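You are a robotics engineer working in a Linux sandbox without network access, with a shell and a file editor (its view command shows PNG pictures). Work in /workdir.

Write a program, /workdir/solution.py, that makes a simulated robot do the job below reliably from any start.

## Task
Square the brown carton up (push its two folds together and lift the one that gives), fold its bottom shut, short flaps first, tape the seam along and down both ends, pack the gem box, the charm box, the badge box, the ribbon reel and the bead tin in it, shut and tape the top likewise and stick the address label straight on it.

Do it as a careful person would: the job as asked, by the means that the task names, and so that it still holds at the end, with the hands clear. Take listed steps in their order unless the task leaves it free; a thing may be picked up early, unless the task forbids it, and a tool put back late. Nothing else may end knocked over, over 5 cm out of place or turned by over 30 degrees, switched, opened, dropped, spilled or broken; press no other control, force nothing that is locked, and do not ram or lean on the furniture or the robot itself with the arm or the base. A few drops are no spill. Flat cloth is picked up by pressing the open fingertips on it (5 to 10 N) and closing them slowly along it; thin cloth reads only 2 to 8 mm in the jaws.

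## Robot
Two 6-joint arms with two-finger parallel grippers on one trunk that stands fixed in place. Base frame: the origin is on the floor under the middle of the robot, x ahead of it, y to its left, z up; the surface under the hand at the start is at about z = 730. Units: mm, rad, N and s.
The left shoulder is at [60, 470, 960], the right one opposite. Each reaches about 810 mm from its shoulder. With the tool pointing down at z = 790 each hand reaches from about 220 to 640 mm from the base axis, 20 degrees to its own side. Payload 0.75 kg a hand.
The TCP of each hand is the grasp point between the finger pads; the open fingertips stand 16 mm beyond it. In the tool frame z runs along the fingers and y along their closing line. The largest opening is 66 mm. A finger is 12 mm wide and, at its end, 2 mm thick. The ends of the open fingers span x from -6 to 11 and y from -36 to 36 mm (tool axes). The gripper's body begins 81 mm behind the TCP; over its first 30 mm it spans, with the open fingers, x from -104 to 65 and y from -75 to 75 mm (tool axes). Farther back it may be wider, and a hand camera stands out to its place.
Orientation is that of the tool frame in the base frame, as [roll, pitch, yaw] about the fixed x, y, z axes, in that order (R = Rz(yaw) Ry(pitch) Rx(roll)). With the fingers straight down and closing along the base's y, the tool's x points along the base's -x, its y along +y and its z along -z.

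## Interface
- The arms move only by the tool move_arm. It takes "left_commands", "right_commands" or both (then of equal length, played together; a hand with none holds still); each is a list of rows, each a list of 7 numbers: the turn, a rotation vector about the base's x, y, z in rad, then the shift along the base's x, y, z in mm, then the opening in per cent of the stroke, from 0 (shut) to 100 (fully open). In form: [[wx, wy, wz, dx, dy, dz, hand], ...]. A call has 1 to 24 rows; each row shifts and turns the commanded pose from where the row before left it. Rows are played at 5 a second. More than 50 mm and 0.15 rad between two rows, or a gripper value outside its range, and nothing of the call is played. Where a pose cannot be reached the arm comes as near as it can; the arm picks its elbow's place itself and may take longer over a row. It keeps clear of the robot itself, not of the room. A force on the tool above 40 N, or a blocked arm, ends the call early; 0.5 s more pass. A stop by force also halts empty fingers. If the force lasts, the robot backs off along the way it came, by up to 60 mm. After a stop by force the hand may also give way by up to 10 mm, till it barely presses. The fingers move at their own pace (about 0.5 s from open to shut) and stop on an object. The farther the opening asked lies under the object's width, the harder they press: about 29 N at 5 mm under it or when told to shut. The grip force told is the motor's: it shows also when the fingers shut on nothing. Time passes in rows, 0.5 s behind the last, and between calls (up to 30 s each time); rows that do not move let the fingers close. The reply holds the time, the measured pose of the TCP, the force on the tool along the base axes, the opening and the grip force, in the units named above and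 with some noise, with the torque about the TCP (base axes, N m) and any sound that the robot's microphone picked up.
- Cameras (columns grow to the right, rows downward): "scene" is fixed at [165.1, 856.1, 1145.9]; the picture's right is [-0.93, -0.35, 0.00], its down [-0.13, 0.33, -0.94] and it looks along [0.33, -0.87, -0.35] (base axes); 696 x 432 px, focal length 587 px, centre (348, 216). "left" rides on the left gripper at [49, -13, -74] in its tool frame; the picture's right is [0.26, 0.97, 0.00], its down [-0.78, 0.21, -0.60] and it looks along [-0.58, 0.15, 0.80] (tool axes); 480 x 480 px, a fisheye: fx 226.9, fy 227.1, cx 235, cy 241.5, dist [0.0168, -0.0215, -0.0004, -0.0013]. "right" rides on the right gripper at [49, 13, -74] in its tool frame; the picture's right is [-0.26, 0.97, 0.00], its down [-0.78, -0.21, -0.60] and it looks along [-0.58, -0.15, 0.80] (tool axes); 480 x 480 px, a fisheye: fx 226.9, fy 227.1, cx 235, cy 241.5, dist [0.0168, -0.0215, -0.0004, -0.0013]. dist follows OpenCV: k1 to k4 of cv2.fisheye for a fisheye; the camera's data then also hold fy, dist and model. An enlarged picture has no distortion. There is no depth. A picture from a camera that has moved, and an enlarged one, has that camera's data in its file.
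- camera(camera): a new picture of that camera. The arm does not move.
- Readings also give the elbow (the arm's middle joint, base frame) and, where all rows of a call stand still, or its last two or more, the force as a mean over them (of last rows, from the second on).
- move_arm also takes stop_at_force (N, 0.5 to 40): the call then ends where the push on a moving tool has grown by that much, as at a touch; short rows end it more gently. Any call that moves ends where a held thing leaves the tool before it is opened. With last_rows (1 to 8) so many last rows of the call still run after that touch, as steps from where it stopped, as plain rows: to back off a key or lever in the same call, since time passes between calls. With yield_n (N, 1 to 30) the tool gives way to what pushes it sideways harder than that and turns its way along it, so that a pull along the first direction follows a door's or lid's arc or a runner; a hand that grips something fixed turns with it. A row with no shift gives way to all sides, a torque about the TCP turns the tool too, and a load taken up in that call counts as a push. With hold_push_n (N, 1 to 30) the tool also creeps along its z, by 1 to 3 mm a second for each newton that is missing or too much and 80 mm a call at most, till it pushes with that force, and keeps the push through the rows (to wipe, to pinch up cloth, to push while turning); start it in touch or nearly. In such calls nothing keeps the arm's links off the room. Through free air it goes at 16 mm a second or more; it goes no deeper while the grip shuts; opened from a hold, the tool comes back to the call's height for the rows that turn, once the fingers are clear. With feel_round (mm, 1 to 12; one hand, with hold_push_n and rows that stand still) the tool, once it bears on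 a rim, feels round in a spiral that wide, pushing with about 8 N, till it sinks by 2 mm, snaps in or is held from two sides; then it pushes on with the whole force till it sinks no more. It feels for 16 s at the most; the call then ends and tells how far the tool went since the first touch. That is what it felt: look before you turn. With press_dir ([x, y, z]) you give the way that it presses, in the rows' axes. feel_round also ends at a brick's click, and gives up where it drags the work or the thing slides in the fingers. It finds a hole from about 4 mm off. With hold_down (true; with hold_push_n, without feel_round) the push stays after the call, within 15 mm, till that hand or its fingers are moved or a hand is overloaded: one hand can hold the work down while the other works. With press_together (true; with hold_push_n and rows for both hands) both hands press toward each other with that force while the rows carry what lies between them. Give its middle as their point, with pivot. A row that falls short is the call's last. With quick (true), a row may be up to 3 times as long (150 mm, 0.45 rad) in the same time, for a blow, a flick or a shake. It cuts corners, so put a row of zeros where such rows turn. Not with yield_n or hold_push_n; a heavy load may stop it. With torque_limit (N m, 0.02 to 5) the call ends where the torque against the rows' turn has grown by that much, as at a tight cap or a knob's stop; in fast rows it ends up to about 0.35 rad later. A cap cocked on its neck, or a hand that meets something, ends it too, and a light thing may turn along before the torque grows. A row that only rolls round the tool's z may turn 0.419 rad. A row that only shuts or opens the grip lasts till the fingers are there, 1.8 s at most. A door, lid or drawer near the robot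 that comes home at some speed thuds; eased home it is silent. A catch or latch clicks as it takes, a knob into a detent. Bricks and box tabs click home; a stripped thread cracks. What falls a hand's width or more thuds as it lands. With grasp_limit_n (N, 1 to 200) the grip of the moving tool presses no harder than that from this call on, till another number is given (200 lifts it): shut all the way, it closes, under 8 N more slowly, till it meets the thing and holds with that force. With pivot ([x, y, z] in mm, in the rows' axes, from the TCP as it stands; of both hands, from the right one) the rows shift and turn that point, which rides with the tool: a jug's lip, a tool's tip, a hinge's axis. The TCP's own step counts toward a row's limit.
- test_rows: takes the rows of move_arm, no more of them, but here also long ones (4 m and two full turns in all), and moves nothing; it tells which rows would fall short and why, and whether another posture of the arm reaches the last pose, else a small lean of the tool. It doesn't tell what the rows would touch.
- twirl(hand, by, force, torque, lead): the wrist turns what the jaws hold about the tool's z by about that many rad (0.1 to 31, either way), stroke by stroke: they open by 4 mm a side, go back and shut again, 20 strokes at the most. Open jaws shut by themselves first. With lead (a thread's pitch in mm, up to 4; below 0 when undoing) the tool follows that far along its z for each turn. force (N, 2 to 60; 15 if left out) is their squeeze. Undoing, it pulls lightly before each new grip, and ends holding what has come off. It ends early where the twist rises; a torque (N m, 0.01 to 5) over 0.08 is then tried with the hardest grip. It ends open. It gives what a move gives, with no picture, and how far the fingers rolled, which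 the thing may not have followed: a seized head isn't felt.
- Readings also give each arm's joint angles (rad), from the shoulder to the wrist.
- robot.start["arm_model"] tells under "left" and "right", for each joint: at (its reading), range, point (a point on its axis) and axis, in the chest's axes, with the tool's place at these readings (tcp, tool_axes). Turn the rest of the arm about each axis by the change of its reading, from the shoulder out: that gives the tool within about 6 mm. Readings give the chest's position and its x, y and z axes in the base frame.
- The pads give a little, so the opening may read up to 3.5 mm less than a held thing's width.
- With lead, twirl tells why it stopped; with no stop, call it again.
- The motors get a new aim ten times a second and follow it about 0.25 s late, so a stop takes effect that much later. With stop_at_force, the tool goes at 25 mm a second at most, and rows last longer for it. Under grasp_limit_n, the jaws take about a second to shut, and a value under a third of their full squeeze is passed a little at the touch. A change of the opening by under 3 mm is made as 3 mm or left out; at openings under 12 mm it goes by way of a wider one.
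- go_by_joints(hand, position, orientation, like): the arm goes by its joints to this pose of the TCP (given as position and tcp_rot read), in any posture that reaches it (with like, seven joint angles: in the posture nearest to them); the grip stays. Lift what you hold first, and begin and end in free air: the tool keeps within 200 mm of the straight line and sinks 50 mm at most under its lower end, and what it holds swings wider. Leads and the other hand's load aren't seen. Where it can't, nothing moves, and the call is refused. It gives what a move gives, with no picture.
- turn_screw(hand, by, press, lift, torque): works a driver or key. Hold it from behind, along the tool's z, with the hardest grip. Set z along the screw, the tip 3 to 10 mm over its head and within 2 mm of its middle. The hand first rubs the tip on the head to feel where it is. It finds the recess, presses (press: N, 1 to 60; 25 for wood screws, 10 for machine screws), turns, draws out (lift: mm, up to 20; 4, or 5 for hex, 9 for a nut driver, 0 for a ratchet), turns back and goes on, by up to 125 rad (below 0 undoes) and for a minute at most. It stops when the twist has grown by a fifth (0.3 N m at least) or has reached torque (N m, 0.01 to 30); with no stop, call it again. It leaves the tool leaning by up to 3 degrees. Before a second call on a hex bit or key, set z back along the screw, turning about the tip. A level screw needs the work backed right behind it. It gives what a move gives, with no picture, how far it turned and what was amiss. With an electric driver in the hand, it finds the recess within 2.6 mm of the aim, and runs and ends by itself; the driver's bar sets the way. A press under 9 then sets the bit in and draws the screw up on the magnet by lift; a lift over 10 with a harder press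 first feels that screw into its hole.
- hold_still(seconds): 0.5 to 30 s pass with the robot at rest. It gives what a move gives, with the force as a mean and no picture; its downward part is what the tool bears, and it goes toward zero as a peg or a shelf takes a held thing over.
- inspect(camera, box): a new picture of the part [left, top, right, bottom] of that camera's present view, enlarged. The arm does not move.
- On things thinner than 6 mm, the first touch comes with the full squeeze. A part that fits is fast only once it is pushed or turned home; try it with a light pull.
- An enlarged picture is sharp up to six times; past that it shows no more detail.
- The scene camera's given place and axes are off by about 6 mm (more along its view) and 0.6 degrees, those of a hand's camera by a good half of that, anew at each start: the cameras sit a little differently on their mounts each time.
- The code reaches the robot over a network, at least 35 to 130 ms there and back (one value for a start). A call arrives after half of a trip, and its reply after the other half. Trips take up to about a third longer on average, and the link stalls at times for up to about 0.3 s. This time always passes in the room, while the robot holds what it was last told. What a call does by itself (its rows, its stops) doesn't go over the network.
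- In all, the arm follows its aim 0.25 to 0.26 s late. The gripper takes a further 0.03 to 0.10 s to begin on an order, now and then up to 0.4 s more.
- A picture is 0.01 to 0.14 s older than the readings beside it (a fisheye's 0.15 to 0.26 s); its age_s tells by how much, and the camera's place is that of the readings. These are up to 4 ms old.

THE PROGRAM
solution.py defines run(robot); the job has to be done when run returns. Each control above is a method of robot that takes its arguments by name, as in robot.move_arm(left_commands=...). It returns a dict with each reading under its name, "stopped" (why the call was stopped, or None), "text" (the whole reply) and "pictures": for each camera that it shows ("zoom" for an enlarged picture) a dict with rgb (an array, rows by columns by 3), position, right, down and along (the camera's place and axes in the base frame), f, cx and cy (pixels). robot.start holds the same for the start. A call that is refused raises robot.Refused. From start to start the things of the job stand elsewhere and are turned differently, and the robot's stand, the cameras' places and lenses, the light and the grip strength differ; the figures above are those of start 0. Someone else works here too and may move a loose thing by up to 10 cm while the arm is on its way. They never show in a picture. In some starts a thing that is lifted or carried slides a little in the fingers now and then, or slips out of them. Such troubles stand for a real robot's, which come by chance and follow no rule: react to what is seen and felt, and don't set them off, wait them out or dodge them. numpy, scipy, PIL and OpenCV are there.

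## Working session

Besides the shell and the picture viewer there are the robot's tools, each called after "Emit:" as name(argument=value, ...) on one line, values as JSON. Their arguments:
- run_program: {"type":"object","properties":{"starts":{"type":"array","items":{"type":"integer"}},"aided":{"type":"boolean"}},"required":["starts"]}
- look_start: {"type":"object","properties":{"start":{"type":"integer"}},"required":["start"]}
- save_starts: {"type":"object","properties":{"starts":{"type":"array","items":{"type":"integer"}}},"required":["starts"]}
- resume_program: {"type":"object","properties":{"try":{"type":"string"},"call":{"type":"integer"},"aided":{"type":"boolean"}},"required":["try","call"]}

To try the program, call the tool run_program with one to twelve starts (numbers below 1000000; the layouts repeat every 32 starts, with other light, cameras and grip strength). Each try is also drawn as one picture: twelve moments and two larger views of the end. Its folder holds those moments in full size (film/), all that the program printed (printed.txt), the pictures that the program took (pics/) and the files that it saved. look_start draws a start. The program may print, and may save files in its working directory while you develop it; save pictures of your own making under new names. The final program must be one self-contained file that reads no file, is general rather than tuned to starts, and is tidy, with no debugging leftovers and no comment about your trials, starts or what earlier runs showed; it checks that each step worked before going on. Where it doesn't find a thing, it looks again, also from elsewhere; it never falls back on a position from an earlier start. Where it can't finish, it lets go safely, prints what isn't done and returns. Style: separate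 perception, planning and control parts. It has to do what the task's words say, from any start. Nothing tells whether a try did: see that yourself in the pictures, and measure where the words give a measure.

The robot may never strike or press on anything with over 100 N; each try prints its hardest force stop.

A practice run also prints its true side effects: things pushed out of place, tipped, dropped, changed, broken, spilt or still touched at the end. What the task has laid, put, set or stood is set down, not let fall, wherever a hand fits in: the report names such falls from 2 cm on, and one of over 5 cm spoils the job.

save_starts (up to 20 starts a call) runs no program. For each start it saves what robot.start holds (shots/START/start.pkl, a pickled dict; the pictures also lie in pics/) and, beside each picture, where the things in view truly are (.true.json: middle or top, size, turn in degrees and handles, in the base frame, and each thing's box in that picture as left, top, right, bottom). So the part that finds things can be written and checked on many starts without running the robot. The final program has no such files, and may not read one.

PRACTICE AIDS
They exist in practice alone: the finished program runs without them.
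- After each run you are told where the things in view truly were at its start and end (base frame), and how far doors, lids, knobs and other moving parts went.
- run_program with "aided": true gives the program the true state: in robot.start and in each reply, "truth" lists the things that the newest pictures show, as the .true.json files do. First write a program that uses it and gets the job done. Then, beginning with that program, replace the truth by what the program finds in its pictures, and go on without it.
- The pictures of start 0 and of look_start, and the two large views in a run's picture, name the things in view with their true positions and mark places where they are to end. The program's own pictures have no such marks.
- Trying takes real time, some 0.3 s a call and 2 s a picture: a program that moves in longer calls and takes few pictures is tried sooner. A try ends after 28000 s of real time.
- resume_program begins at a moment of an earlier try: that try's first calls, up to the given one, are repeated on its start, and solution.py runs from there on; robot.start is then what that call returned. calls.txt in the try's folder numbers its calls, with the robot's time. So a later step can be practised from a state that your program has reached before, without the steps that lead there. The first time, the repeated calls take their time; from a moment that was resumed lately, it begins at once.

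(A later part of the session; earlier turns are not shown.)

```bash
cd /workdir; cat src/c_cam.py src/d_cal.py src/e_see.py
```

```text
# ---------------------------------------------------------------- perception: pictures
# hue and saturation beside the grey table, leeway of the hue, and the most saturation as a multiple
COLOURS = {'brown': (32, 0.28, 7, 1.8), 'orange': (30, 0.54, 8, 9), 'red': (3, 0.65, 6, 9), 'yellow': (55, 0.5, 6, 9),
           'purple': (-85, 0.3, 18, 9), 'pink': (-22, 0.13, 10, 4.5), 'teal': (176, 0.3, 18, 9)}


class View:
    """A picture with its camera: projects points and casts rays."""

    def __init__(self, pic, T=None):
        self.pic = pic
        self.rgb = np.ascontiguousarray(pic['rgb'])
        self.h, self.w = self.rgb.shape[:2]
        self.f = vec(pic['f'], pic.get('fy', pic['f']))
        self.c = vec(pic['cx'], pic['cy'])
        self.dist = np.asarray(pic['dist'], float) if pic.get('model') == 'fisheye' else None
        if T is None:
            u, _, vt = np.linalg.svd(np.column_stack([pic['right'], pic['down'], pic['along']]))
            T = pose(u @ vt, pic['position'])
        self.T, self.tints = T, {}

    def moved(self, T):
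        return View(self.pic, T)

    @property
    def eye(self):
        return self.T[:3, 3]

    def _bent(self, t):
        k, t2 = self.dist, t * t
        return t * (1 + t2 * (k[0] + t2 * (k[1] + t2 * (k[2] + t2 * k[3]))))

    def pixel_of(self, p):
        """Pixels of points given in the camera's own axes."""
        if self.dist is None:
            return p[..., :2] / np.maximum(p[..., 2:], 1e-3) * self.f + self.c - 0.5
        r = np.maximum(np.hypot(p[..., 0], p[..., 1]), 1e-9)
        t = np.minimum(np.arctan2(r, p[..., 2]), 1.45)
        return p[..., :2] * (self._bent(t) / r)[..., None] * self.f + self.c - 0.5

    def project(self, pts):
        return self.pixel_of((np.asarray(pts, float) - self.eye) @ self.T[:3, :3])

    def own_rays(self, px):
        m = (np.asarray(px, float) + 0.5 - self.c) / self.f
        if self.dist is None:
            d = np.concatenate([m, np.ones_like(m[..., :1])], -1)
            return d / np.linalg.norm(d, axis=-1, keepdims=True)
        r = np.maximum(np.linalg.norm(m, axis=-1), 1e-9)
        grid = np.linspace(0, 1.45, 300)
        t = np.interp(r, self._bent(grid), grid)
        return np.concatenate([m * (np.sin(t) / r)[..., None], np.cos(t)[..., None]], -1)

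    def rays(self, px):
        return self.own_rays(px) @ self.T[:3, :3].T

    def on_plane(self, px, point, normal=UP):
        d = self.rays(px)
        point = vec(0, 0, point) if np.isscalar(point) else point
        return self.eye + d * (((point - self.eye) @ normal) / (d @ normal))[..., None]

    def flattened(self, T, xs, ys):
        """The picture as it falls on the x-y plane of the pose T, and the pixel that each place comes from."""
        X, Y = np.meshgrid(xs, ys, indexing='ij')
        px = self.project(apply(T, np.dstack([X, Y, np.zeros_like(X)]))).astype(np.float32)
        return cv2.remap(self.rgb, px, None, cv2.INTER_CUBIC), px

    def free(self):
        """1 where the picture shows the room, 0 at its rim and on the camera's own hand."""
        mask = np.zeros((self.h, self.w), np.uint8)
        cv2.circle(mask, tuple(np.round(self.c).astype(int).tolist()), 226, 1, -1)
        mask[390:] = 0
        own = self.moved(self.on_tool)
        for finger in finger_points(self.opening):
            px = np.vstack([own.project(finger), own.project(finger[-4:]) + (0, 200)])
            cv2.fillConvexPoly(mask, cv2.convexHull(px.astype(np.int32)), 0)
        return cv2.erode(mask, np.ones((13, 13))).astype(np.float32)

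    def colours(self):
        """Brightness, and the colour as a complex number: its angle is the hue, its size the saturation."""
        r, g, b = cv2.split(cv2.GaussianBlur(self.rgb.astype(np.float32), (0, 0), 0.6) / self.white.astype(np.float32))
        total = r + g + b + 30
        return (r + g + b) / 3, (2 * r - g - b + 1.732j * (g - b)).astype(np.complex64) / total

    def tint(self, name):
        """How much each pixel has of a colour, from 0 to 1."""
        if name not in self.tints:
            bright, colour = self.colours
            if name == 'white':
                plain = cv2.morphologyEx(bright, cv2.MORPH_CLOSE, np.ones((5, 5)))
                tint = plain / np.percentile(plain[self.free > 0], 97) * np.clip(1.2 - 3 * np.abs(colour), 0, 1)
            else:
                hue, saturation, leeway, most = COLOURS[name]
                c = colour * np.exp(-1j * math.radians(hue)) / saturation
                astray = np.abs(c.imag) - 0.1 - sn(leeway) * c.real
                tint = np.clip(c.real, 0, 3) * np.clip(1 - 5 * astray, 0, 1) * np.clip(4 * (most - c.real), 0, 1)
                if name == 'orange':
                    tint = np.clip(2.5 * tint - 1.5, 0, 1)
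            self.tints[name] = tint.astype(np.float32)
        return self.tints[name]


def sample(image, px):
    px = np.asarray(px, np.float32)
    flat = px.reshape(-1, 2)
    padded = np.vstack([flat, np.zeros((-len(flat) % 1024 or 1024, 2), np.float32)]).reshape(-1, 1024, 2)
    values = cv2.remap(image, padded, None, cv2.INTER_LINEAR).reshape(padded.shape[0] * 1024, -1)[:len(flat)]
    return values.reshape(px.shape[:-1] + image.shape[2:])


def find_edges(image, px, normals, reach):
    """How far along its normal from each pixel the image falls most steeply, and by how much it falls."""
    t = np.arange(-math.ceil(reach) - 2, math.ceil(reach) + 2.1, 0.5)
    profile = sample(image, px[:, None] + t[:, None] * normals[:, None])
    fall = ndimage.convolve1d(profile, vec(-1, -2, -2, 0, 2, 2, 1) / 5, axis=1)[:, 3:-3]
    t = t[3:-3]
    k = np.clip((fall * (1 - 0.3 * (t / t[-1]) ** 2)).argmax(1), 1, len(t) - 2)
    a, b, c = (fall[np.arange(len(k)), k + d] for d in (-1, 0, 1))
    peak = (b >= a - 0.02 * np.abs(b)) & (b >= c - 0.02 * np.abs(b))
    return t[k] + 0.25 * np.clip((a - c) / np.minimum(a - 2 * b + c, -1e-9), -2, 2), b * peak


# ---------------------------------------------------------------- perception: the arms' own errors
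MATCH_PLANES = ((shift(0, 0, 755), np.arange(230, 760, 1.25), np.arange(-660, 660, 1.25)),
                (pose(ry(-60), (680, 0, TABLE)), np.arange(-80, 380, 1.25), np.arange(-420, 420, 1.25)))


def features(view, plane):
    """Places on the plane, pixels and descriptors of the marks in a picture."""
    flat, px = view.flattened(*plane)
    usable = cv2.remap(view.free, px, None, cv2.INTER_NEAREST)
    grey = cv2.cvtColor(flat, cv2.COLOR_RGB2GRAY)
    sift = cv2.SIFT_create(700, contrastThreshold=0.02, enable_precise_upscale=True)
    marks = {(round(k.pt[0]), round(k.pt[1])): k for k in sift.detect(grey, usable.astype(np.uint8)) if k.size < 20}
    for k in marks.values():
        k.angle = 0
    marks, descriptors = sift.compute(grey, list(marks.values()))
    if len(marks) < 3:
        return None
    at = np.array([k.pt for k in marks])
    return at * 1.25, sample(px, at), descriptors


def matches(a, b):
    square = lambda m: (m ** 2).sum(1)
    d = np.sqrt(np.maximum(square(a[2])[:, None] + square(b[2]) - 2 * a[2] @ b[2].T, 0))
    d[np.linalg.norm(a[0][:, None] - b[0], axis=2) > 150] = 1e3
    i = np.arange(len(d))
    first, second = np.argsort(d, 1)[:, :2].T
    good = (d[i, first] < np.minimum(0.7 * d[i, second], 230)) & (d.argmin(0)[first] == i)
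    return i[good], first[good]


def finger_edges(views):
    """Points on the outlines of the open fingertips, with the pixels and normals at which they are seen."""
    image = np.mean([cv2.cvtColor(v.rgb, cv2.COLOR_RGB2GRAY) for v in views], 0).astype(np.float32)
    view = views[0].moved(views[0].on_tool)
    half = np.mean([v.opening for v in views]) / 2
    lines = (((-4, 0, 16), (7, 0, 16)), ((7, 2, 16), (10.3, 9, 0)), ((-4, 0, 16), (-10, 1.4, 0)))
    points, seen, normals = [], [], []
    for sign in (1, -1):
        ends = (np.array(lines) + (0, half, 0)) * (1, sign, 1)
        pts = np.vstack([a + np.linspace(0.2, 0.8, 7)[:, None] * (b - a) for a, b in ends])
        px = view.project(pts)
        along = np.repeat([unit(b - a) for a, b in view.project(ends)], 7, 0)
        n = along[:, ::-1] * (1, -1)
        n *= np.sign(((px - px.mean(0)) * n).sum(1))[:, None]
        slide = np.zeros(2)
        for reach in (12, 5, 3):
            off = find_edges(-image, px + slide, n, reach)[0]
            found = px + slide + off[:, None] * n
            slide = slide + least_squares(lambda s: n @ s - off, np.zeros(2), loss='cauchy').x
        points, seen, normals = points + [pts], seen + [found], normals + [n]
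    return np.vstack(points), np.vstack(seen), np.vstack(normals)


def mount_pose(x):
    return pose(Rotation.from_rotvec(x[:3]).as_matrix(), x[3:])


def calibrate(views):
    """Each arm's joint offsets and its camera's pose on the tool, found so that the rays to the same marks meet; also those marks,
    and how many rays of the poorer camera do meet."""
    own = {s: [v for v in views if v.side == s] for s in SIDE}
    for mine in own.values():
        told = np.array([v.on_tool for v in mine])
        for v in mine:
            v.on_tool = pose(Rotation.from_matrix(told[:, :3, :3]).mean().as_matrix(), told[:, :3, 3].mean(0))
    tips = {s: finger_edges(own[s]) for s in SIDE}
    pairs, rays = [], []
    for plane in MATCH_PLANES:
        found = [features(v, plane) for v in views]
        for j, i in zip(*np.tril_indices(len(views), -1)):
            if found[i] and found[j] and np.linalg.norm(views[i].eye - views[j].eye) > 40:
                a, b = matches(found[i], found[j])
                pairs += [(i, j)] * len(a)
                rays.append(np.stack([views[i].own_rays(found[i][1][a]), views[j].own_rays(found[j][1][b])], 1))
    pairs, rays = np.array(pairs), np.vstack(rays)
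    spread = np.tile([0.05] * 6 + [0.006] * 3 + [3.0] * 3, 2)
    parts = lambda x: dict(zip(SIDE, (x * spread).reshape(2, 12)))

    def cameras(x):
        p = parts(x)
        return np.array([chain(v.side, v.q + p[v.side][:6])[0] @ v.on_tool @ mount_pose(p[v.side][6:]) for v in views])

    def misses(x):
        C = cameras(x)[pairs]
        d = np.einsum('nkij,nkj->nki', C[..., :3, :3], rays)
        across = np.cross((C[:, 1, :3, 3] - C[:, 0, :3, 3])[:, None], d)
        return views[0].f[0] * (across[:, 0] * d[:, 1]).sum(1) / np.sqrt((across ** 2).sum((1, 2)))

    def tip_misses(x):
        return np.concatenate([
            ((own[s][0].moved(own[s][0].on_tool @ mount_pose(p[6:])).project(tips[s][0]) - tips[s][1]) * tips[s][2]).sum(1)
            for s, p in parts(x).items()])

    crowd = np.unique(pairs, axis=0, return_inverse=True, return_counts=True)
    share = 1 / np.sqrt(1 + crowd[2][crowd[1].ravel()] / 6)
    x = np.zeros(24)
    for scale in np.r_[np.geomspace(15, 0.6, 12), 0.6, 0.6]:
        w = share / np.hypot(scale, misses(x))
        w_tip = 1 / np.hypot(max(scale, 0.7), tip_misses(x))
        x = gauss_newton(lambda x: np.r_[w * misses(x), w_tip * tip_misses(x), x], x, 1e-3)
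    meets = np.abs(misses(x)) < 1
    sides = np.array([v.side for v in views])[pairs[meets]]
    found = {s: (p[:6], own[s][0].on_tool @ mount_pose(p[6:])) for s, p in parts(x).items()}
    C = cameras(x)[pairs[meets]]
    d = np.einsum('nkij,nkj->nki', C[..., :3, :3], rays[meets])
    normal = np.cross(d[:, 0], d[:, 1])
    depth = (np.cross(C[:, 1, :3, 3] - C[:, 0, :3, 3], d[:, 1]) * normal).sum(1) / (normal ** 2).sum(1)
    return found, C[:, 0, :3, 3] + depth[:, None] * d[:, 0], min(np.sum(sides == s) for s in SIDE)


# ---------------------------------------------------------------- perception: finding things by their outlines
def table_white(views):
    """The colour of the grey table in one camera, as a gain for each channel."""
    seen = []
    for v in views:
        flat, px = v.flattened(shift(0, 0, TABLE), np.arange(360, 620, 8.0), np.arange(-400, 420, 8.0))
        seen.append(flat[sample(v.free, px) > 0.5].astype(float))
    rgb = np.vstack(seen)
    rgb = rgb[(rgb.min(1) > 60) & (rgb.max(1) < 240)]
    rgb /= rgb.mean(1, keepdims=True)
    white = np.ones(3)
    for leeway in (0.2, 0.12, 0.07, 0.04):
        white = np.median(rgb[np.abs(rgb - white).max(1) < leeway], 0)
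    return white


def mosaic(views, image, z, xs, ys):
    """What the views show of a level plane, each place mostly from the cameras right above it."""
    X, Y = np.meshgrid(xs, ys, indexing='ij')
    pts = np.dstack([X, Y, np.full_like(X, z)])
    total, weight = np.zeros(X.shape), np.full(X.shape, 1e-9)
    for v in views:
        px = v.project(pts)
        w = sample(v.free, px) * ((v.eye[2] - z) / np.linalg.norm(pts - v.eye, axis=2)) ** 8
        total += w * sample(image(v), px)
        weight += w
    return total / weight


def table_edge(views):
    """The x at which the grey top begins."""
    xs = np.arange(205, 460, 2.0)
    grey = lambda v: ((np.abs(v.colours[1]) < 0.1) & (v.colours[0] > 60)).astype(np.float32)
    share = mosaic(views, grey, TABLE, xs, np.arange(-400, 420, 6.0)).mean(1)
    return xs[ndimage.gaussian_filter1d(share, 2, order=1).argmax()]


def board_solid(marks):
    """The leaning instruction board, from the marks that were seen on it."""
    marks = marks[(marks[:, 0] > 560) & (marks[:, 0] < 950) & (np.abs(marks[:, 2] - TABLE - 160) < 75)]
    if len(marks) < 30:
        return block((0, 300), (-500, 500), (-50, 400), pose(ry(30), (600, 0, TABLE)))
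    foot = np.median(marks[:, 0] - math.tan(math.radians(30)) * (marks[:, 2] - TABLE))
    y0, y1 = np.percentile(marks[:, 1], (3, 97))
    return block((-3, 300), (y0 - 60, y1 + 60), (-50, 400), pose(ry(30), (foot, 0, TABLE)))


def outline(view, solids, step):
    """Where a body stands out from what is behind it: for each such point of an edge its solid's number,
    its place in that solid's axes, and the outward normal in the picture."""
    edges = [s.edges(step) for s in solids]
    k = np.repeat(np.arange(len(solids)), [len(p) for p, _ in edges])
    own = np.vstack([p for p, _ in edges])
    pts = np.vstack([apply(s.T, p) for s, (p, _) in zip(solids, edges)])
    rays = pts - view.eye
    aside = np.cross(rays, np.vstack([d @ s.T[:3, :3].T for s, (_, d) in zip(solids, edges)]))
    aside *= (np.linalg.norm(rays, axis=1) / view.f[0] / (np.linalg.norm(aside, axis=1) + 1e-9))[:, None]
    tests = rays + vec(-0.3, 0.3, -3, 3)[:, None, None] * aside
    hit = np.isfinite(np.min([s.entry(view.eye, tests) for s in solids], 0))
    out = np.where(hit[0], 1, -1)
    px = view.project(pts)
    keep = (hit[0] != hit[1]) & ~np.where(hit[0], hit[3], hit[2]) & (sample(view.free, px) > 0.5)
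    normals = view.project(pts + out[:, None] * aside) - px
    return k[keep], own[keep], (normals / (np.linalg.norm(normals, axis=1, keepdims=True) + 1e-9))[keep]


def placed(solids, k, own):
    T = np.array([s.T for s in solids])[k]
    return np.einsum('nij,nj->ni', T[:, :3, :3], own) + T[:, :3, 3]


class Match:
    """A model laid on pictures: its figures, and the number and share of its outline points that lie on edges."""

    def __init__(self, x, hits, share):
        self.x, self.hits, self.share = x, hits, share


def fit(views, model, x, spread, step=8.0, reaches=(9, 5, 3, 2)):
    """Draw a model onto the edges in some views. model(x) gives solids for each colour; `spread` tells how far
    each figure may be off."""
    x0, spread = np.r_[x, 0.0], np.r_[spread, 0.7]
    x, hits, points = x0, 0, 0
    for reach in reaches:
        found, parts = [], model(x[:-1])
        for v in views:
            for colour, solids in parts.items():
                k, own, n = outline(v, solids, step)
                if len(k):
                    px = v.project(placed(solids, k, own))
                    off, fall = find_edges(v.tint(colour), px, n, reach)
                    found.append((v, colour, k, own, n, px + off[:, None] * n, fall))
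        if not found:
            return Match(x[:-1], 0, 0.0)
        sure = np.clip((np.concatenate([f[-1] for f in found]) - 0.12) / 0.2, 0, 1)

        def misses(x):
            parts = model(x[:-1])
            return x[-1] + np.concatenate([((v.project(placed(parts[colour], k, own)) - seen) * n).sum(1)
                                           for v, colour, k, own, n, seen, _ in found])

        for scale in (reach / 2, reach / 3):
            w = 0.5 * sure / np.hypot(scale, misses(x))
            x = gauss_newton(lambda x: np.r_[w * misses(x), (x - x0) / spread], x, 0.02)
        hits, points = np.sum((np.abs(misses(x)) < 1.5) & (sure > 0.4)), len(sure)
    return Match(x[:-1], hits, hits / points)


def search(views, model, x, span, turns, pitch=7.0):
    """The likeliest few starts for a fit, with a model's first figures (x, y, yaw) varied."""
    moves = np.arange(-(span // pitch), span // pitch + 1) * pitch
    moves = np.stack(np.meshgrid(moves, moves, [0.0], indexing='ij'), -1)[:, :, 0]
    scores = np.zeros((len(turns), *moves.shape[:2]))
    for v in views:
        blur = max(1.0, 0.6 * pitch * v.f[0] / np.linalg.norm(v.eye - (x[0], x[1], TABLE + 50)))
        soft = {colour: cv2.GaussianBlur(v.tint(colour), (0, 0), blur) for colour in model(x)}
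        for i, turn in enumerate(turns):
            for colour, solids in model(np.r_[x[:2], x[2] + turn, x[3:]]).items():
                k, own, n = outline(v, solids, 2.5 * pitch)
                if len(k):
                    px = v.project(placed(solids, k, own) + moves[:, :, None])
                    fall = sample(soft[colour], px - blur * n) - sample(soft[colour], px + blur * n)
                    scores[i] += (fall * sample(v.free, px)).sum(-1)
    peaks = np.argwhere(scores == ndimage.maximum_filter(scores, (3, 5, 5), mode='nearest'))
    peaks = sorted(peaks, key=lambda p: -scores[tuple(p)])[:3]
    return [np.r_[x[:2] + moves[a, b, :2], x[2] + turns[i], x[3:]] for i, a, b in peaks]


def locate(views, model, x, spread, span, turns, step=8.0, pitch=7.0):
    """Search for a model round a guess, and fit it."""
    starts = search(views, model, np.asarray(x, float), span, turns, pitch)
    return max((fit(views, model, s, spread, step) for s in starts), key=lambda m: m.hits * m.share)


def best_views(views, point, count):
    """Those views that have a point well in sight, near and from above."""
    def merit(v):
        ring = v.project(np.asarray(point) + [(40 * cs(a), 40 * sn(a), 0) for a in range(0, 360, 45)])
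        way = v.eye - point
        return sample(v.free, ring).mean() * way[2] / (way @ way)
    ranked = sorted(views, key=merit, reverse=True)[:count]
    return [v for v in ranked if merit(v) >= 0.35 * merit(ranked[0])]


def blobs(views, colour, z, size, xs, ys, board):
    """The places off the board with the most of a colour within a size, the best first."""
    amount = mosaic(views, lambda v: v.tint(colour) ** (4 if colour == 'white' else 1), z, xs, ys)
    amount = ndimage.white_tophat(amount, round(1.3 * size / (xs[1] - xs[0])), mode='nearest')
    amount *= board.distance(np.stack(np.meshgrid(xs, ys, [TABLE], indexing='ij'), -1)[:, :, 0]) > 0
    amount = ndimage.gaussian_filter(amount, 0.55 * size / (xs[1] - xs[0]), mode='constant')
    peaks = np.argwhere((amount == ndimage.maximum_filter(amount, 9)) & (amount > max(0.01, 0.3 * amount.max())))
    return [vec(xs[i], ys[j], z) for i, j in sorted(peaks, key=lambda p: -amount[tuple(p)])[:4]]


def sighted(thing, views, world, anywhere=True):
    """Find a thing in some views, first where it was last seen; tells whether it is there."""
    step = 2 + thing.size / 25
    good = lambda m: m.share >= thing.share and m.hits >= 20
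    found = []
    if thing.x is not None:
        near = best_views(views, thing.centre, 4)
        found = [fit(near, thing.parts, x, thing.spread(x), step) for x in thing.variants(thing.x)]
    if anywhere and not any(m.share > thing.share + 0.15 for m in found):
        xs, ys = np.arange(world.edge - 20, world.edge + 520, 5), np.arange(-700, 700, 5.0)
        for point in blobs(views, thing.colour, world.table + thing.hub[2], thing.size, xs, ys, world.board):
            for x in thing.variants(thing.guess(point)):
                found.append(locate(best_views(views, point, 4), thing.parts, x, thing.spread(x),
                                    20 + thing.size / 5, thing.turns, step, 4 + thing.size / 40))
    best = max(filter(good, found), key=lambda m: m.hits * m.share, default=None)
    if best:
        thing.x, thing.match = best.x, best
    return best is not None


def seen_in_hand(thing, view, held):
    """A held thing's pose in the tool's axes, from the pose that it should have; None if it is not seen there."""
    slid = lambda x: pose(ry(x[3]) @ rx(x[4]) @ rz(x[5]), x[:3]) @ held
    model = lambda x: thing.parts_at(view.tool @ slid(x))
    found = [fit([view], model, vec(0, 0, z, turn, 0, 0), (8, 1.5, 8, 10, 2, 2), 3, (16, 10, 5, 3))
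             for z, turn in ((0, 0), (0, 12), (0, -12), (10, 0))]
    best = max(found, key=lambda m: m.hits * m.share)
    thing.match = best
    return slid(best.x) if best.share >= 0.5 and best.hits >= 20 else None
```

```bash
cd /workdir; cat src/g_route.py src/h_plan.py
```

```text
# ---------------------------------------------------------------- planning: ways through the room
class Stuck(Exception):
    """A step cannot be carried out."""


REST = vec(0.1, -0.45, 2.05, 0.0, 1.2, 0.0)


def clearance(points, solids):
    return min((s.distance(points).min() for s in solids), default=999.0)


def arm_points(side, q, load):
    T, joints, _ = chain(side, q)
    under_forearm = np.linspace(joints[3], joints[2], 5) - 30 * UP
    return np.vstack([apply(T, load), under_forearm])


def hand_solids(T):
    return [block((-28, 26), (-62, 62), (-73, 16), T), block((-116, 63), (-76, 76), (-137, -70), T),
            block((-45, 45), (-45, 45), (-250, -137), T)]


def raised(side, q, by):
    T = chain(side, q)[0]
    back = unit((shoulder(side) - T[:3, 3]) * (1, 1, 0))
    higher = joints_for(side, shift(by * (UP + 0.5 * back)) @ T, q)
    if higher is None or room(higher) < 0.03 or np.abs(higher - q).max() > 0.9:
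        return q - vec(0, by / 450, 0, 0, 0, 0)
    return higher


def route(side, q0, q1, solids, load):
    """Postures by which an arm gets from q0 to q1 with its hand, and what it holds, clear of some solids."""
    free = lambda q: clearance(arm_points(side, q, load), solids)
    wanted = min(20.0, free(q0) - 3, free(q1) - 3)
    ups = [(raised(side, q0, h), raised(side, q1, h)) for h in (70.0, 160.0)]
    ways = [[]] + [way for a, b in ups for way in ([a], [b], [a, b])]
    a, b = ups[1]
    for bend in (REST[4], 0.3):
        home = [np.r_[REST[:3], q[3], bend * np.sign(q[4]), q[5]] for q in (q0, q1)]
        ways += [[a, *home, b], [a, (a + home[0]) / 2, (b + home[1]) / 2, b]]
    best = (-np.inf, None)
    for way in ways:
        stops = [q0, *way, q1]
        least = min(free(q) for a, b in zip(stops, stops[1:])
                    for q in np.linspace(a, b, 2 + int(np.abs(b - a).max() / 0.1)))
        if least >= wanted:
            return stops[1:]
        best = max(best, (least, stops[1:]), key=lambda w: w[0])
    if best[0] < min(0.0, wanted) - 4:
        raise Stuck('no clear way for the %s hand' % side)
    return best[1]


def choose(options, margins, enough):
    """The first option whose least margin is enough, or else the one where it is greatest; also that margin."""
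    best, chosen = -np.inf, None
    for option in options:
        least = np.inf
        for m in margins(option):
            least = min(least, m)
            if least <= best:
                break
        else:
            best, chosen = least, option
            if least >= enough:
                break
    return chosen, best


def margin(side, poses, solids, points=hand_points()):
    """How well a hand can follow a path, in mm: its clearance, with 150 mm for each rad that its joints have left."""
    joints = 150 * best_posture(side, poses)[1]
    return joints if joints < -50 else min(joints, clearance(np.vstack([apply(T, points) for T in poses]), solids))


def by_cost(*choices):
    """All combinations from some lists of (value, cost), the cheapest first."""
    combined = sorted(itertools.product(*choices), key=lambda c: sum(cost for _, cost in c))
    return [tuple(value for value, _ in c) for c in combined]


def around(middle, reach, step, cost=1.0):
    """Values round a middle, each with a cost that grows with its distance from there."""
    return [(middle + d, cost * (d / reach) ** 2) for d in np.arange(-reach, reach + 1e-6, step)]


def aimed(side, eye, target, roll, dip=0.0):
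    """The tool pose whose camera stands at `eye` and has `target` in the free part of its picture."""
    z = unit(np.asarray(target, float) - eye)
    out = unit((np.asarray(eye) - shoulder(side)) * (1, 1, 0))
    return tip_at(frame(z, np.cross(UP, out)) @ rz(roll) @ ry(dip), eye, (49, -13 * SIDE[side], -74))


def outlook(side, target, distance, rise, turn, solids, load):
    """A tool pose to look at a target from: about `rise` degrees above it, `turn` degrees round from the shoulder."""
    home = heading(shoulder(side) - target)

    def pose_for(turn, rise, distance, roll):
        eye = target + distance * rz(home + turn) @ vec(cs(rise), 0, sn(rise))
        return aimed(side, eye, target, roll, 12)

    options = by_cost(around(turn, 60, 20, 2), around(rise, 24, 12), around(distance, 50, 50), around(0, 60, 30))
    return pose_for(*choose(options, lambda o: [margin(side, [pose_for(*o)], solids, load)], 25)[0])


# ---------------------------------------------------------------- planning: hand poses for the flat carton
def other(side):
    return 'right' if side == 'left' else 'left'


def above(T, height):
    return shift(0, 0, height) @ T


def drawn_back(T, length):
    return T @ shift(0, 0, -length)


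def drag_pose(C, side, height):
    """Shut fingertips over one half of the flat carton at C."""
    s = SIDE[side]
    spot = (0, 60, 7.5 + height) if s > 0 else (0, -170, 10.5 + height)
    return C @ tip_at(frame((0, -s * sn(30), -cs(30)), (-s, 0, 0)), spot, (-4, 0, 16))


def ledge_pose(C, height):
    """The left fingertips over the rim of the lower layer that stands out from under the upper one."""
    return C @ tip_at(frame((sn(43), 0, -cs(43)), (1, 0, 0)), (-116.5, -10, BOARD + height))


def fold_pose(C, wall, out=0.0):
    """The right fingertips on the fold that rises, pushing it a little ahead of the angle `wall`."""
    r = 2 * SHORT - np.interp(wall, (2, 40, 75, 100), (2, 4, 4, 8))
    y = np.interp(wall, (30, 70, 100), (9, 4, 0)) - LONG - 4 - r * cs(wall) - out
    tilt = np.interp(wall, (90, 130), (25, 40))
    return C @ tip_at(frame((0, sn(tilt), -cs(tilt)), (1, 0, 0)), (-60, y, 2 + r * sn(wall)), (7, 0, 16))


def squaring_spot(world):
    """Where the flat carton is to be squared; None if it can stay where it lies."""
    carton, solids = world.carton, world.solids(world.carton)
    body = apply(inv(carton.T), points_of(carton.solids()))

    def margins(C):
        yield apply(C, body)[:, 0].min() - world.edge + 10
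        yield clearance(np.vstack([apply(blend(carton.T, C, t), body) for t in (0.5, 0.75, 1)]), solids) + 5
        yield margin('left', [drawn_back(ledge_pose(C, 0), 40), ledge_pose(C, 0)], solids, hand_points(0))
        yield margin('right', [fold_pose(C, 2, 20)] + [fold_pose(C, a) for a in (2, 45, 90, 132)], solids, hand_points(40)) + 5

    if min(margins(carton.T)) >= 10 and abs(carton.x[2]) < 18:
        return None
    options = by_cost(around(490, 60, 15), around(carton.x[1], 120, 15), around(0, 12, 6))
    return choose([on_table(*o, carton.x[3]) for o in options], margins, 20)[0]


# ---------------------------------------------------------------- planning: hand poses for the flaps and the tape
# K is the standing carton's middle, with x along the seam to the left and y toward the right arm.
def on_flap(half, hinge, bend, r):
    """How far out and how high a fingertip is that bears on a flap."""
    return half + BOARD / 2 - r * sn(bend) + BOARD * cs(bend), hinge + r * cs(bend) + BOARD * sn(bend)


def end_pose(K, side, inward, up, across=26.0):
    """A hand astride an end wall: the middle between its fingertips, from the short flap's hinge."""
    s = SIDE[side]
    R = frame((0, s * sn(20), -cs(20)), (-s, 0, 0))
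    return K @ tip_at(R, (s * (LONG + BOARD / 2 - inward), s * across, SHORT_HINGE + up))


def short_flap_path(K, side):
    """The open hand comes down outside a short flap and lays it over with its inner finger."""
    places = [(-59, 110, 0), (-59, 49, 0)]
    for bend in range(0, 91, 10):
        inward, up = on_flap(-BOARD / 2, 0, bend, 49)
        places.append((-inward - 34, up, 26 * (bend / 90) ** 2))
    return [end_pose(K, side, *place) for place in places]


def left_on_top(K, x, y, up):
    return K @ tip_at(frame((-sn(45), 0, -cs(45)), (0, -1, 0)), (x, y, LONG_HINGE + up))


def anvil_path(K):
    """The left hand comes astride the far long flap and sets a finger against the wall under it."""
    return [left_on_top(K, 150, -65, 90), left_on_top(K, 80, -65, 10), left_on_top(K, 80, -56, 1)]


def near_flap_pose(K, bend, out=0.0, up=0.0, x=45.0):
    y, z = on_flap(SHORT, LONG_HINGE, bend, 62 - bend / 7.5)
    return K @ tip_at(frame((0, -sn(35), -cs(35)), (1, 0, 0)), (x, y + out, z + up))


def far_flap_pose(K, bend, out=0.0, up=0.0):
    y, z = on_flap(SHORT, LONG_HINGE, bend, 55)
    return left_on_top(K, 45, -y - out, z - LONG_HINGE + up)


def hold_pose(K, up):
    """The left hand's two fingertips on the two long flaps."""
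    return left_on_top(K, 55, 0, BOARD + up)


def side_hold_pose(K, up):
    """The shut left hand on the far half of the top, out of the gun's way."""
    return K @ tip_at(rz(37) @ frame((0, sn(45), -cs(45)), (-1, 0, 0)), (-10, -50, TOP + up), (-4, 0, 16))


GUN_TAKEN = pose(frame((sn(40), 0, -cs(40)), (0, -1, 0)), (-48, -17.5, -7))
GUN_HELD = inv(pose(frame((sn(50), 0, -cs(50)), (0, -1, 0)), (-48, -17.5, -9)))


def roller_pose(K, held, s, z, lean):
    """The hand that holds the gun with the middle of its roller over a place of the seam."""
    a, b = vec(-sn(lean), 0, -cs(lean)), vec(-cs(lean), 0, sn(lean))
    return K @ pose(np.column_stack([a, b, np.cross(a, b)]), (s, 0, TOP + z)) @ shift(-Gun.ROLLER) @ inv(held)


def gun_path(G, solids):
    """The right hand's way down to the gun's handle, a little to its right where the room is tight; and the margin."""
    path = lambda y: [G @ shift(x, y, z) @ GUN_TAKEN for x, z in ((-20, 100), (-15, 50), (-15, 4), (0, 0))]
    aside, least = choose((0, -8, -16), lambda y: [margin('right', path(y), solids)], 12)
    return path(aside), least


def shutting_margins(world, K, rise):
    """How well the flaps can be shut and taped where the carton has its middle at K."""
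    goods = [] if rise == ON_FLAPS else world.items
    body = block((-114, 114), (-79, 79), (-rise, ON_FLAPS), K)
    solids = world.solids(world.carton, *goods)
    yield K[0, 3] - world.edge - 70
    yield clearance(body.points(), solids)
    rolling = [roller_pose(K, GUN_HELD, *p) for p in
               ((-190, 40, 0), (-140, -56, 0), (-124, 0, 0), (0, 12, 22), (128, 2, 52), (124, -52, 55), (150, 60, 30))]
    with_gun = np.vstack([hand_points(20), apply(GUN_HELD, points_of(Gun.BODY))])
    yield margin('right', rolling, world.solids(world.carton, world.gun, *goods), with_gun)
    shut = block((-114, 114), (-79, 79), (-rise, TOP), K)
    yield gun_path(world.gun.T @ Gun.MIDDLE, [shut])[1] + 8
    for side in SIDE:
        yield margin(side, short_flap_path(K, side)[::3] + [end_pose(K, side, 15, -30), end_pose(K, side, 15, 100)], solids)
    yield margin('left', anvil_path(K) + [far_flap_pose(K, 0, 25), hold_pose(K, 0)], solids)
    yield margin('right', [near_flap_pose(K, 0, 25, 60), near_flap_pose(K, 0, 15), near_flap_pose(K, 90, x=-25)], solids)
    yield margin('left', [side_hold_pose(K, 60), side_hold_pose(K, 0)], solids)


def standing_spots(world, rise, x, y, yaw):
    return [on_table(*o, world.carton.x[3] + rise) for o in by_cost(around(x, 60, 12), around(y, 90, 15), around(yaw, 18, 6))]


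# ---------------------------------------------------------------- planning: carrying and turning the carton
def kept_up(poses, body, table, height):
    """The poses, each raised so that the lowest point of a body is at a height above the table."""
    return [above(K, table + height - apply(K, body)[:, 2].min()) for K in poses]


def carrying(world, K1, lift):
    """How to bring the carton's middle to K1 by one of its open flaps: the hand and its path."""
    carton, solids = world.carton, world.solids(world.carton)
    K0, parts = carton.K, carton.parts(carton.x)['brown']
    body = apply(inv(K0), points_of(carton.solids()))

    def plan(side, flap, turn, way, lean, along):
        end = K1 @ pose(rz(turn))
        middles = [K0, *kept_up([blend(K0, end, t) for t in np.linspace(0, 1, 9)], body, carton.x[3], lift), end]
        grip = inv(K0) @ parts[3 * flap + 1].T @ pose(frame((sn(lean), 0, -cs(lean)), (0, way, 0)), (along - 0.8 * lean, 0, 57))
        hands = [K @ grip for K in middles]
        return side, [drawn_back(hands[0], 60), *hands, drawn_back(hands[-1], 60)], middles

    def margins(option):
        side, hands, middles = plan(*option)
        yield 2 * clearance(apply(hands[1], hand_points(40)), parts[:3 * option[1]] + parts[3 * option[1] + 3:]) + 10
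        yield 2 * clearance(apply(hands[1], HAND_BODY), parts) + 10
        yield margin(side, hands, solids + [world.top])
        yield clearance(np.vstack([apply(K, body) for K in middles[2:-1]]), solids) + 15

    options = by_cost([('left', 0), ('right', 0.1)], [(2, 0), (3, 0)], [(0, 0), (180, 0)], [(1, 0), (-1, 0)],
                      around(0, 50, 12.5), around(0, 30, 30))
    chosen, least = choose(options, margins, 25)
    return plan(*chosen)[:2], least


def clamp_pose(side, wall, tilt, out=0.0):
    """An open hand astride an upright edge of the carton, in the carton's axes."""
    s = SIDE[side]
    way = -s * vec(cs(35), -sn(35), 0)
    spot = s * vec(113.5 - 33 * sn(35) - SHORT * cs(wall), 33 * cs(35) - 78.25, 0) + CLAMP[:3, 3] - out * way
    corner = vec(7 if tilt > 0 else -4, 0, 16)
    return tip_at(frame(way, np.cross(way, UP)), spot) @ shift(corner) @ pose(ry(-tilt)) @ shift(-corner)


CLAMP = pose(rz(-28.4), (0, 0, -23))


def turning_over(K0, wall, x, y, axis):
    """The carton's and the hands' paths for half a turn about the line between two opposite upright edges."""
    start = K0 @ CLAMP
    body = points_of([block((-114, 114), (-79, 79), (-ON_FLAPS, TOP))])
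    steps = np.linspace(0, 1, 13)
    middles = [blend(start, on_table(x, y, axis), t) @ pose(rx(180 * t)) @ inv(CLAMP) for t in steps]
    middles = kept_up(middles, body, K0[2, 3] - ON_FLAPS, 0)
    hands = {s: [K @ clamp_pose(s, wall, 35 * cs(180 * t)) for K, t in zip(middles, steps)] for s in SIDE}
    ends = {s: [middles[k] @ clamp_pose(s, wall, tilt, 45) for k, tilt in ((0, 35), (-1, -35))] for s in SIDE}
    return middles, hands, ends, np.vstack([apply(K, body) for K in middles[1:]])


def turning_margins(world, K0, wall, end):
    solids = world.solids(world.carton) + [world.top]
    middles, hands, ends, swept = turning_over(K0, wall, *end)
    yield end[0] - world.edge - 70
    yield clearance(swept + (0, 0, 20), solids[:-1]) + 10
    for s in SIDE:
        path = [above(ends[s][0], 90), ends[s][0], *(above(T, 20) for T in hands[s][::2]), hands[s][-1], ends[s][1]]
        yield margin(s, path, solids)


def turning_ends(K0):
    return by_cost(around(K0[0, 3] + 10, 45, 15), around(K0[1, 3] + 45, 45, 15), around(100, 20, 10))


# ---------------------------------------------------------------- planning: packing
# along the seam, across it, and above the floor: the middle stays free of the short flaps' swing
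BERTHS = {'gem box': (-36, -20, 0), 'charm box': (33, 38, 0), 'badge box': (0, 27, 30),
          'ribbon reel': (33, -42, 0), 'bead tin': (0, -42, 28)}


def berth(K, item):
    s, across, height = BERTHS[item.name]
    return K @ pose(rz(90 * np.sign(across)), (s, across, FLOOR + height))


def item_grip(item, lean):
    """The tool's pose in an item's axes: across its width, leaning along its length."""
    along = 0.3 * (item.length - item.width) * (BERTHS[item.name][2] == 0)
    return tip_at(frame((sn(lean), 0, -cs(lean)), (0, 1, 0)), (along + 4, 0, item.height - 15))


def shaft(K, wall, bends):
    """The open carton's walls and flaps, thickened outward."""
    parts = carton_solids(K, wall, bends)
    return [block((-130, 130), (-BOARD / 2, 60), (p.low, p.high), p.T) for k, p in enumerate(parts) if k % 3 < 2]


def lowering_path(K, item, held, tilt, lean, inward, lift, nod):
    """The hand's way from above the rim to an item's berth, with the item tilted a little where that makes room."""
    body, place = points_of([item.body(np.eye(4))]), berth(K, item)
    low = place @ shift(item.hub - (inward, 0, 0)) @ pose(rx(tilt) @ ry(lean)) @ shift(-item.hub)
    low = kept_up([low], body, place[2, 3], lift)[0]
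    nod = rot(np.cross(UP, shoulder('left') - K[:3, 3]), nod)
    high = pose(nod @ low[:3, :3], low[:3, 3] + 0.4 * (K[:3, 3] - low[:3, 3]))
    high = kept_up([high], body, K[2, 3] + ON_FLAPS, 15)[0]
    return [T @ inv(held) for T in (high, blend(high, above(low, 60), 0.5), above(low, 60), above(low, 30), low)]


def lowering(carton, item, held, packed):
    """The best such way for an item as it sits in the hand, and its margin."""
    walls, hand = shaft(carton.K, carton.wall, carton.x[5:]), hand_points(item.width + 8)
    body = apply(held, points_of([item.body(np.eye(4))]))

    def room_in(option):
        way = lowering_path(carton.K, item, held, *option, 0)
        yield clearance(apply(way[-1], hand), walls)
        yield min(clearance(apply(way[-1], body), walls) + 3, clearance(apply(way[-1], hand), packed) + 3)
        yield clearance(np.vstack([apply(T, hand) for T in way[2:-1]]), walls)

    lifts = [(2, 0), (7, 0.8), (12, 1.6), (16, 2.4)]
    chosen, least = choose(by_cost(around(0, 12, 4), around(0, 10, 5), around(0, 4, 4), lifts), room_in, 6)
    ways = [lowering_path(carton.K, item, held, *chosen, nod) for nod in (0, 12, 24)]
    return choose(ways, lambda way: [margin('left', way, [ROBOT_BODY])], 20)[0], least


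def packing_margins(world, K):
    yield K[0, 3] - world.edge - 55
    body = block((-114, 114), (-79, 79), (-ON_BOTTOM, ON_FLAPS), K)
    yield clearance(body.points(), world.solids(world.carton, *world.items))
    yield clearance(body.points(), [s for item in world.items for s in item.solids()]) - 25
    for item in world.items[:2]:
        s, across, _ = BERTHS[item.name]
        way = lowering_path(K, item, inv(item_grip(item, 25)), 4 * np.sign(s * across), 0, 0, 10, 12)
        yield margin('left', way, [ROBOT_BODY])


def picking(world, item):
    """The left hand's way down onto an item, the item's pose in the shut hand, and the margin."""
    solids = world.solids(item)

    def plan(yaw, lean, skew, tilt):
        grip = item_grip(item, lean)
        tip = shift(apply(grip, TIP))
        T = item.T @ pose(rz(yaw)) @ tip @ pose(rz(skew) @ rx(tilt)) @ inv(tip) @ grip
        return [drawn_back(T, 75), drawn_back(T, 25), T], inv(grip)

    def margins(option):
        way = plan(*option)[0]
        yield 5 * clearance(apply(way[-1], np.vstack(finger_points(STROKE))), item.solids())
        yield margin('left', way + [above(way[-1], 50)], solids) + 3

    home = heading(item.T[:3, 3] - shoulder('left')) - yaw_of(item.T)
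    yaws = around(home, 180, 20, 0.5) if item.disc else [(0, 0), (180, 0)]
    loose = [[(0, 0)]] * 2 if item.disc else [around(0, 24, 8), around(0, 15, 5)]
    chosen, least = choose(by_cost(yaws, around(23, 8, 8), *loose), margins, 20)
    return *plan(*chosen), least


# ---------------------------------------------------------------- planning: the label
def label_grip(tilt, yaw):
    """The tool's pose in the label's axes, with the fingertips just over its near end."""
    R = ry(tilt) @ rz(yaw) @ frame((1, 0, 0), UP)
    return tip_at(R, (-40, -0.35 * yaw, 0))


def labelling(world):
    """The right hand's grip on the label and the label's place on the top, with the margin."""
    K, L = world.carton.K, world.label.T @ shift(world.label.hub)
    solids = world.solids() + [world.top]
    rest = world.solids(world.label, world.carton) + [world.top]

    def margins(option):
        yaw, tilt, half = option
        take, lay = L @ label_grip(tilt, yaw), K @ shift(0, half, TOP) @ label_grip(30, yaw)
        yield margin('right', [drawn_back(take, 60), take, above(take, 120)], rest, hand_points(30))
        yield margin('right', [above(lay, 90), above(lay, 8), drawn_back(above(lay, 8), 50)], rest, hand_points(26))
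        yield clearance(np.vstack([apply(T, HAND_BODY) for T in (take, above(lay, 8))]), solids) + 5

    options = by_cost(around(0, 50, 10), around(25, 10, 5, 0.3), [(36, 0), (-36, 0.2)])
    return choose(options, margins, 20)
```

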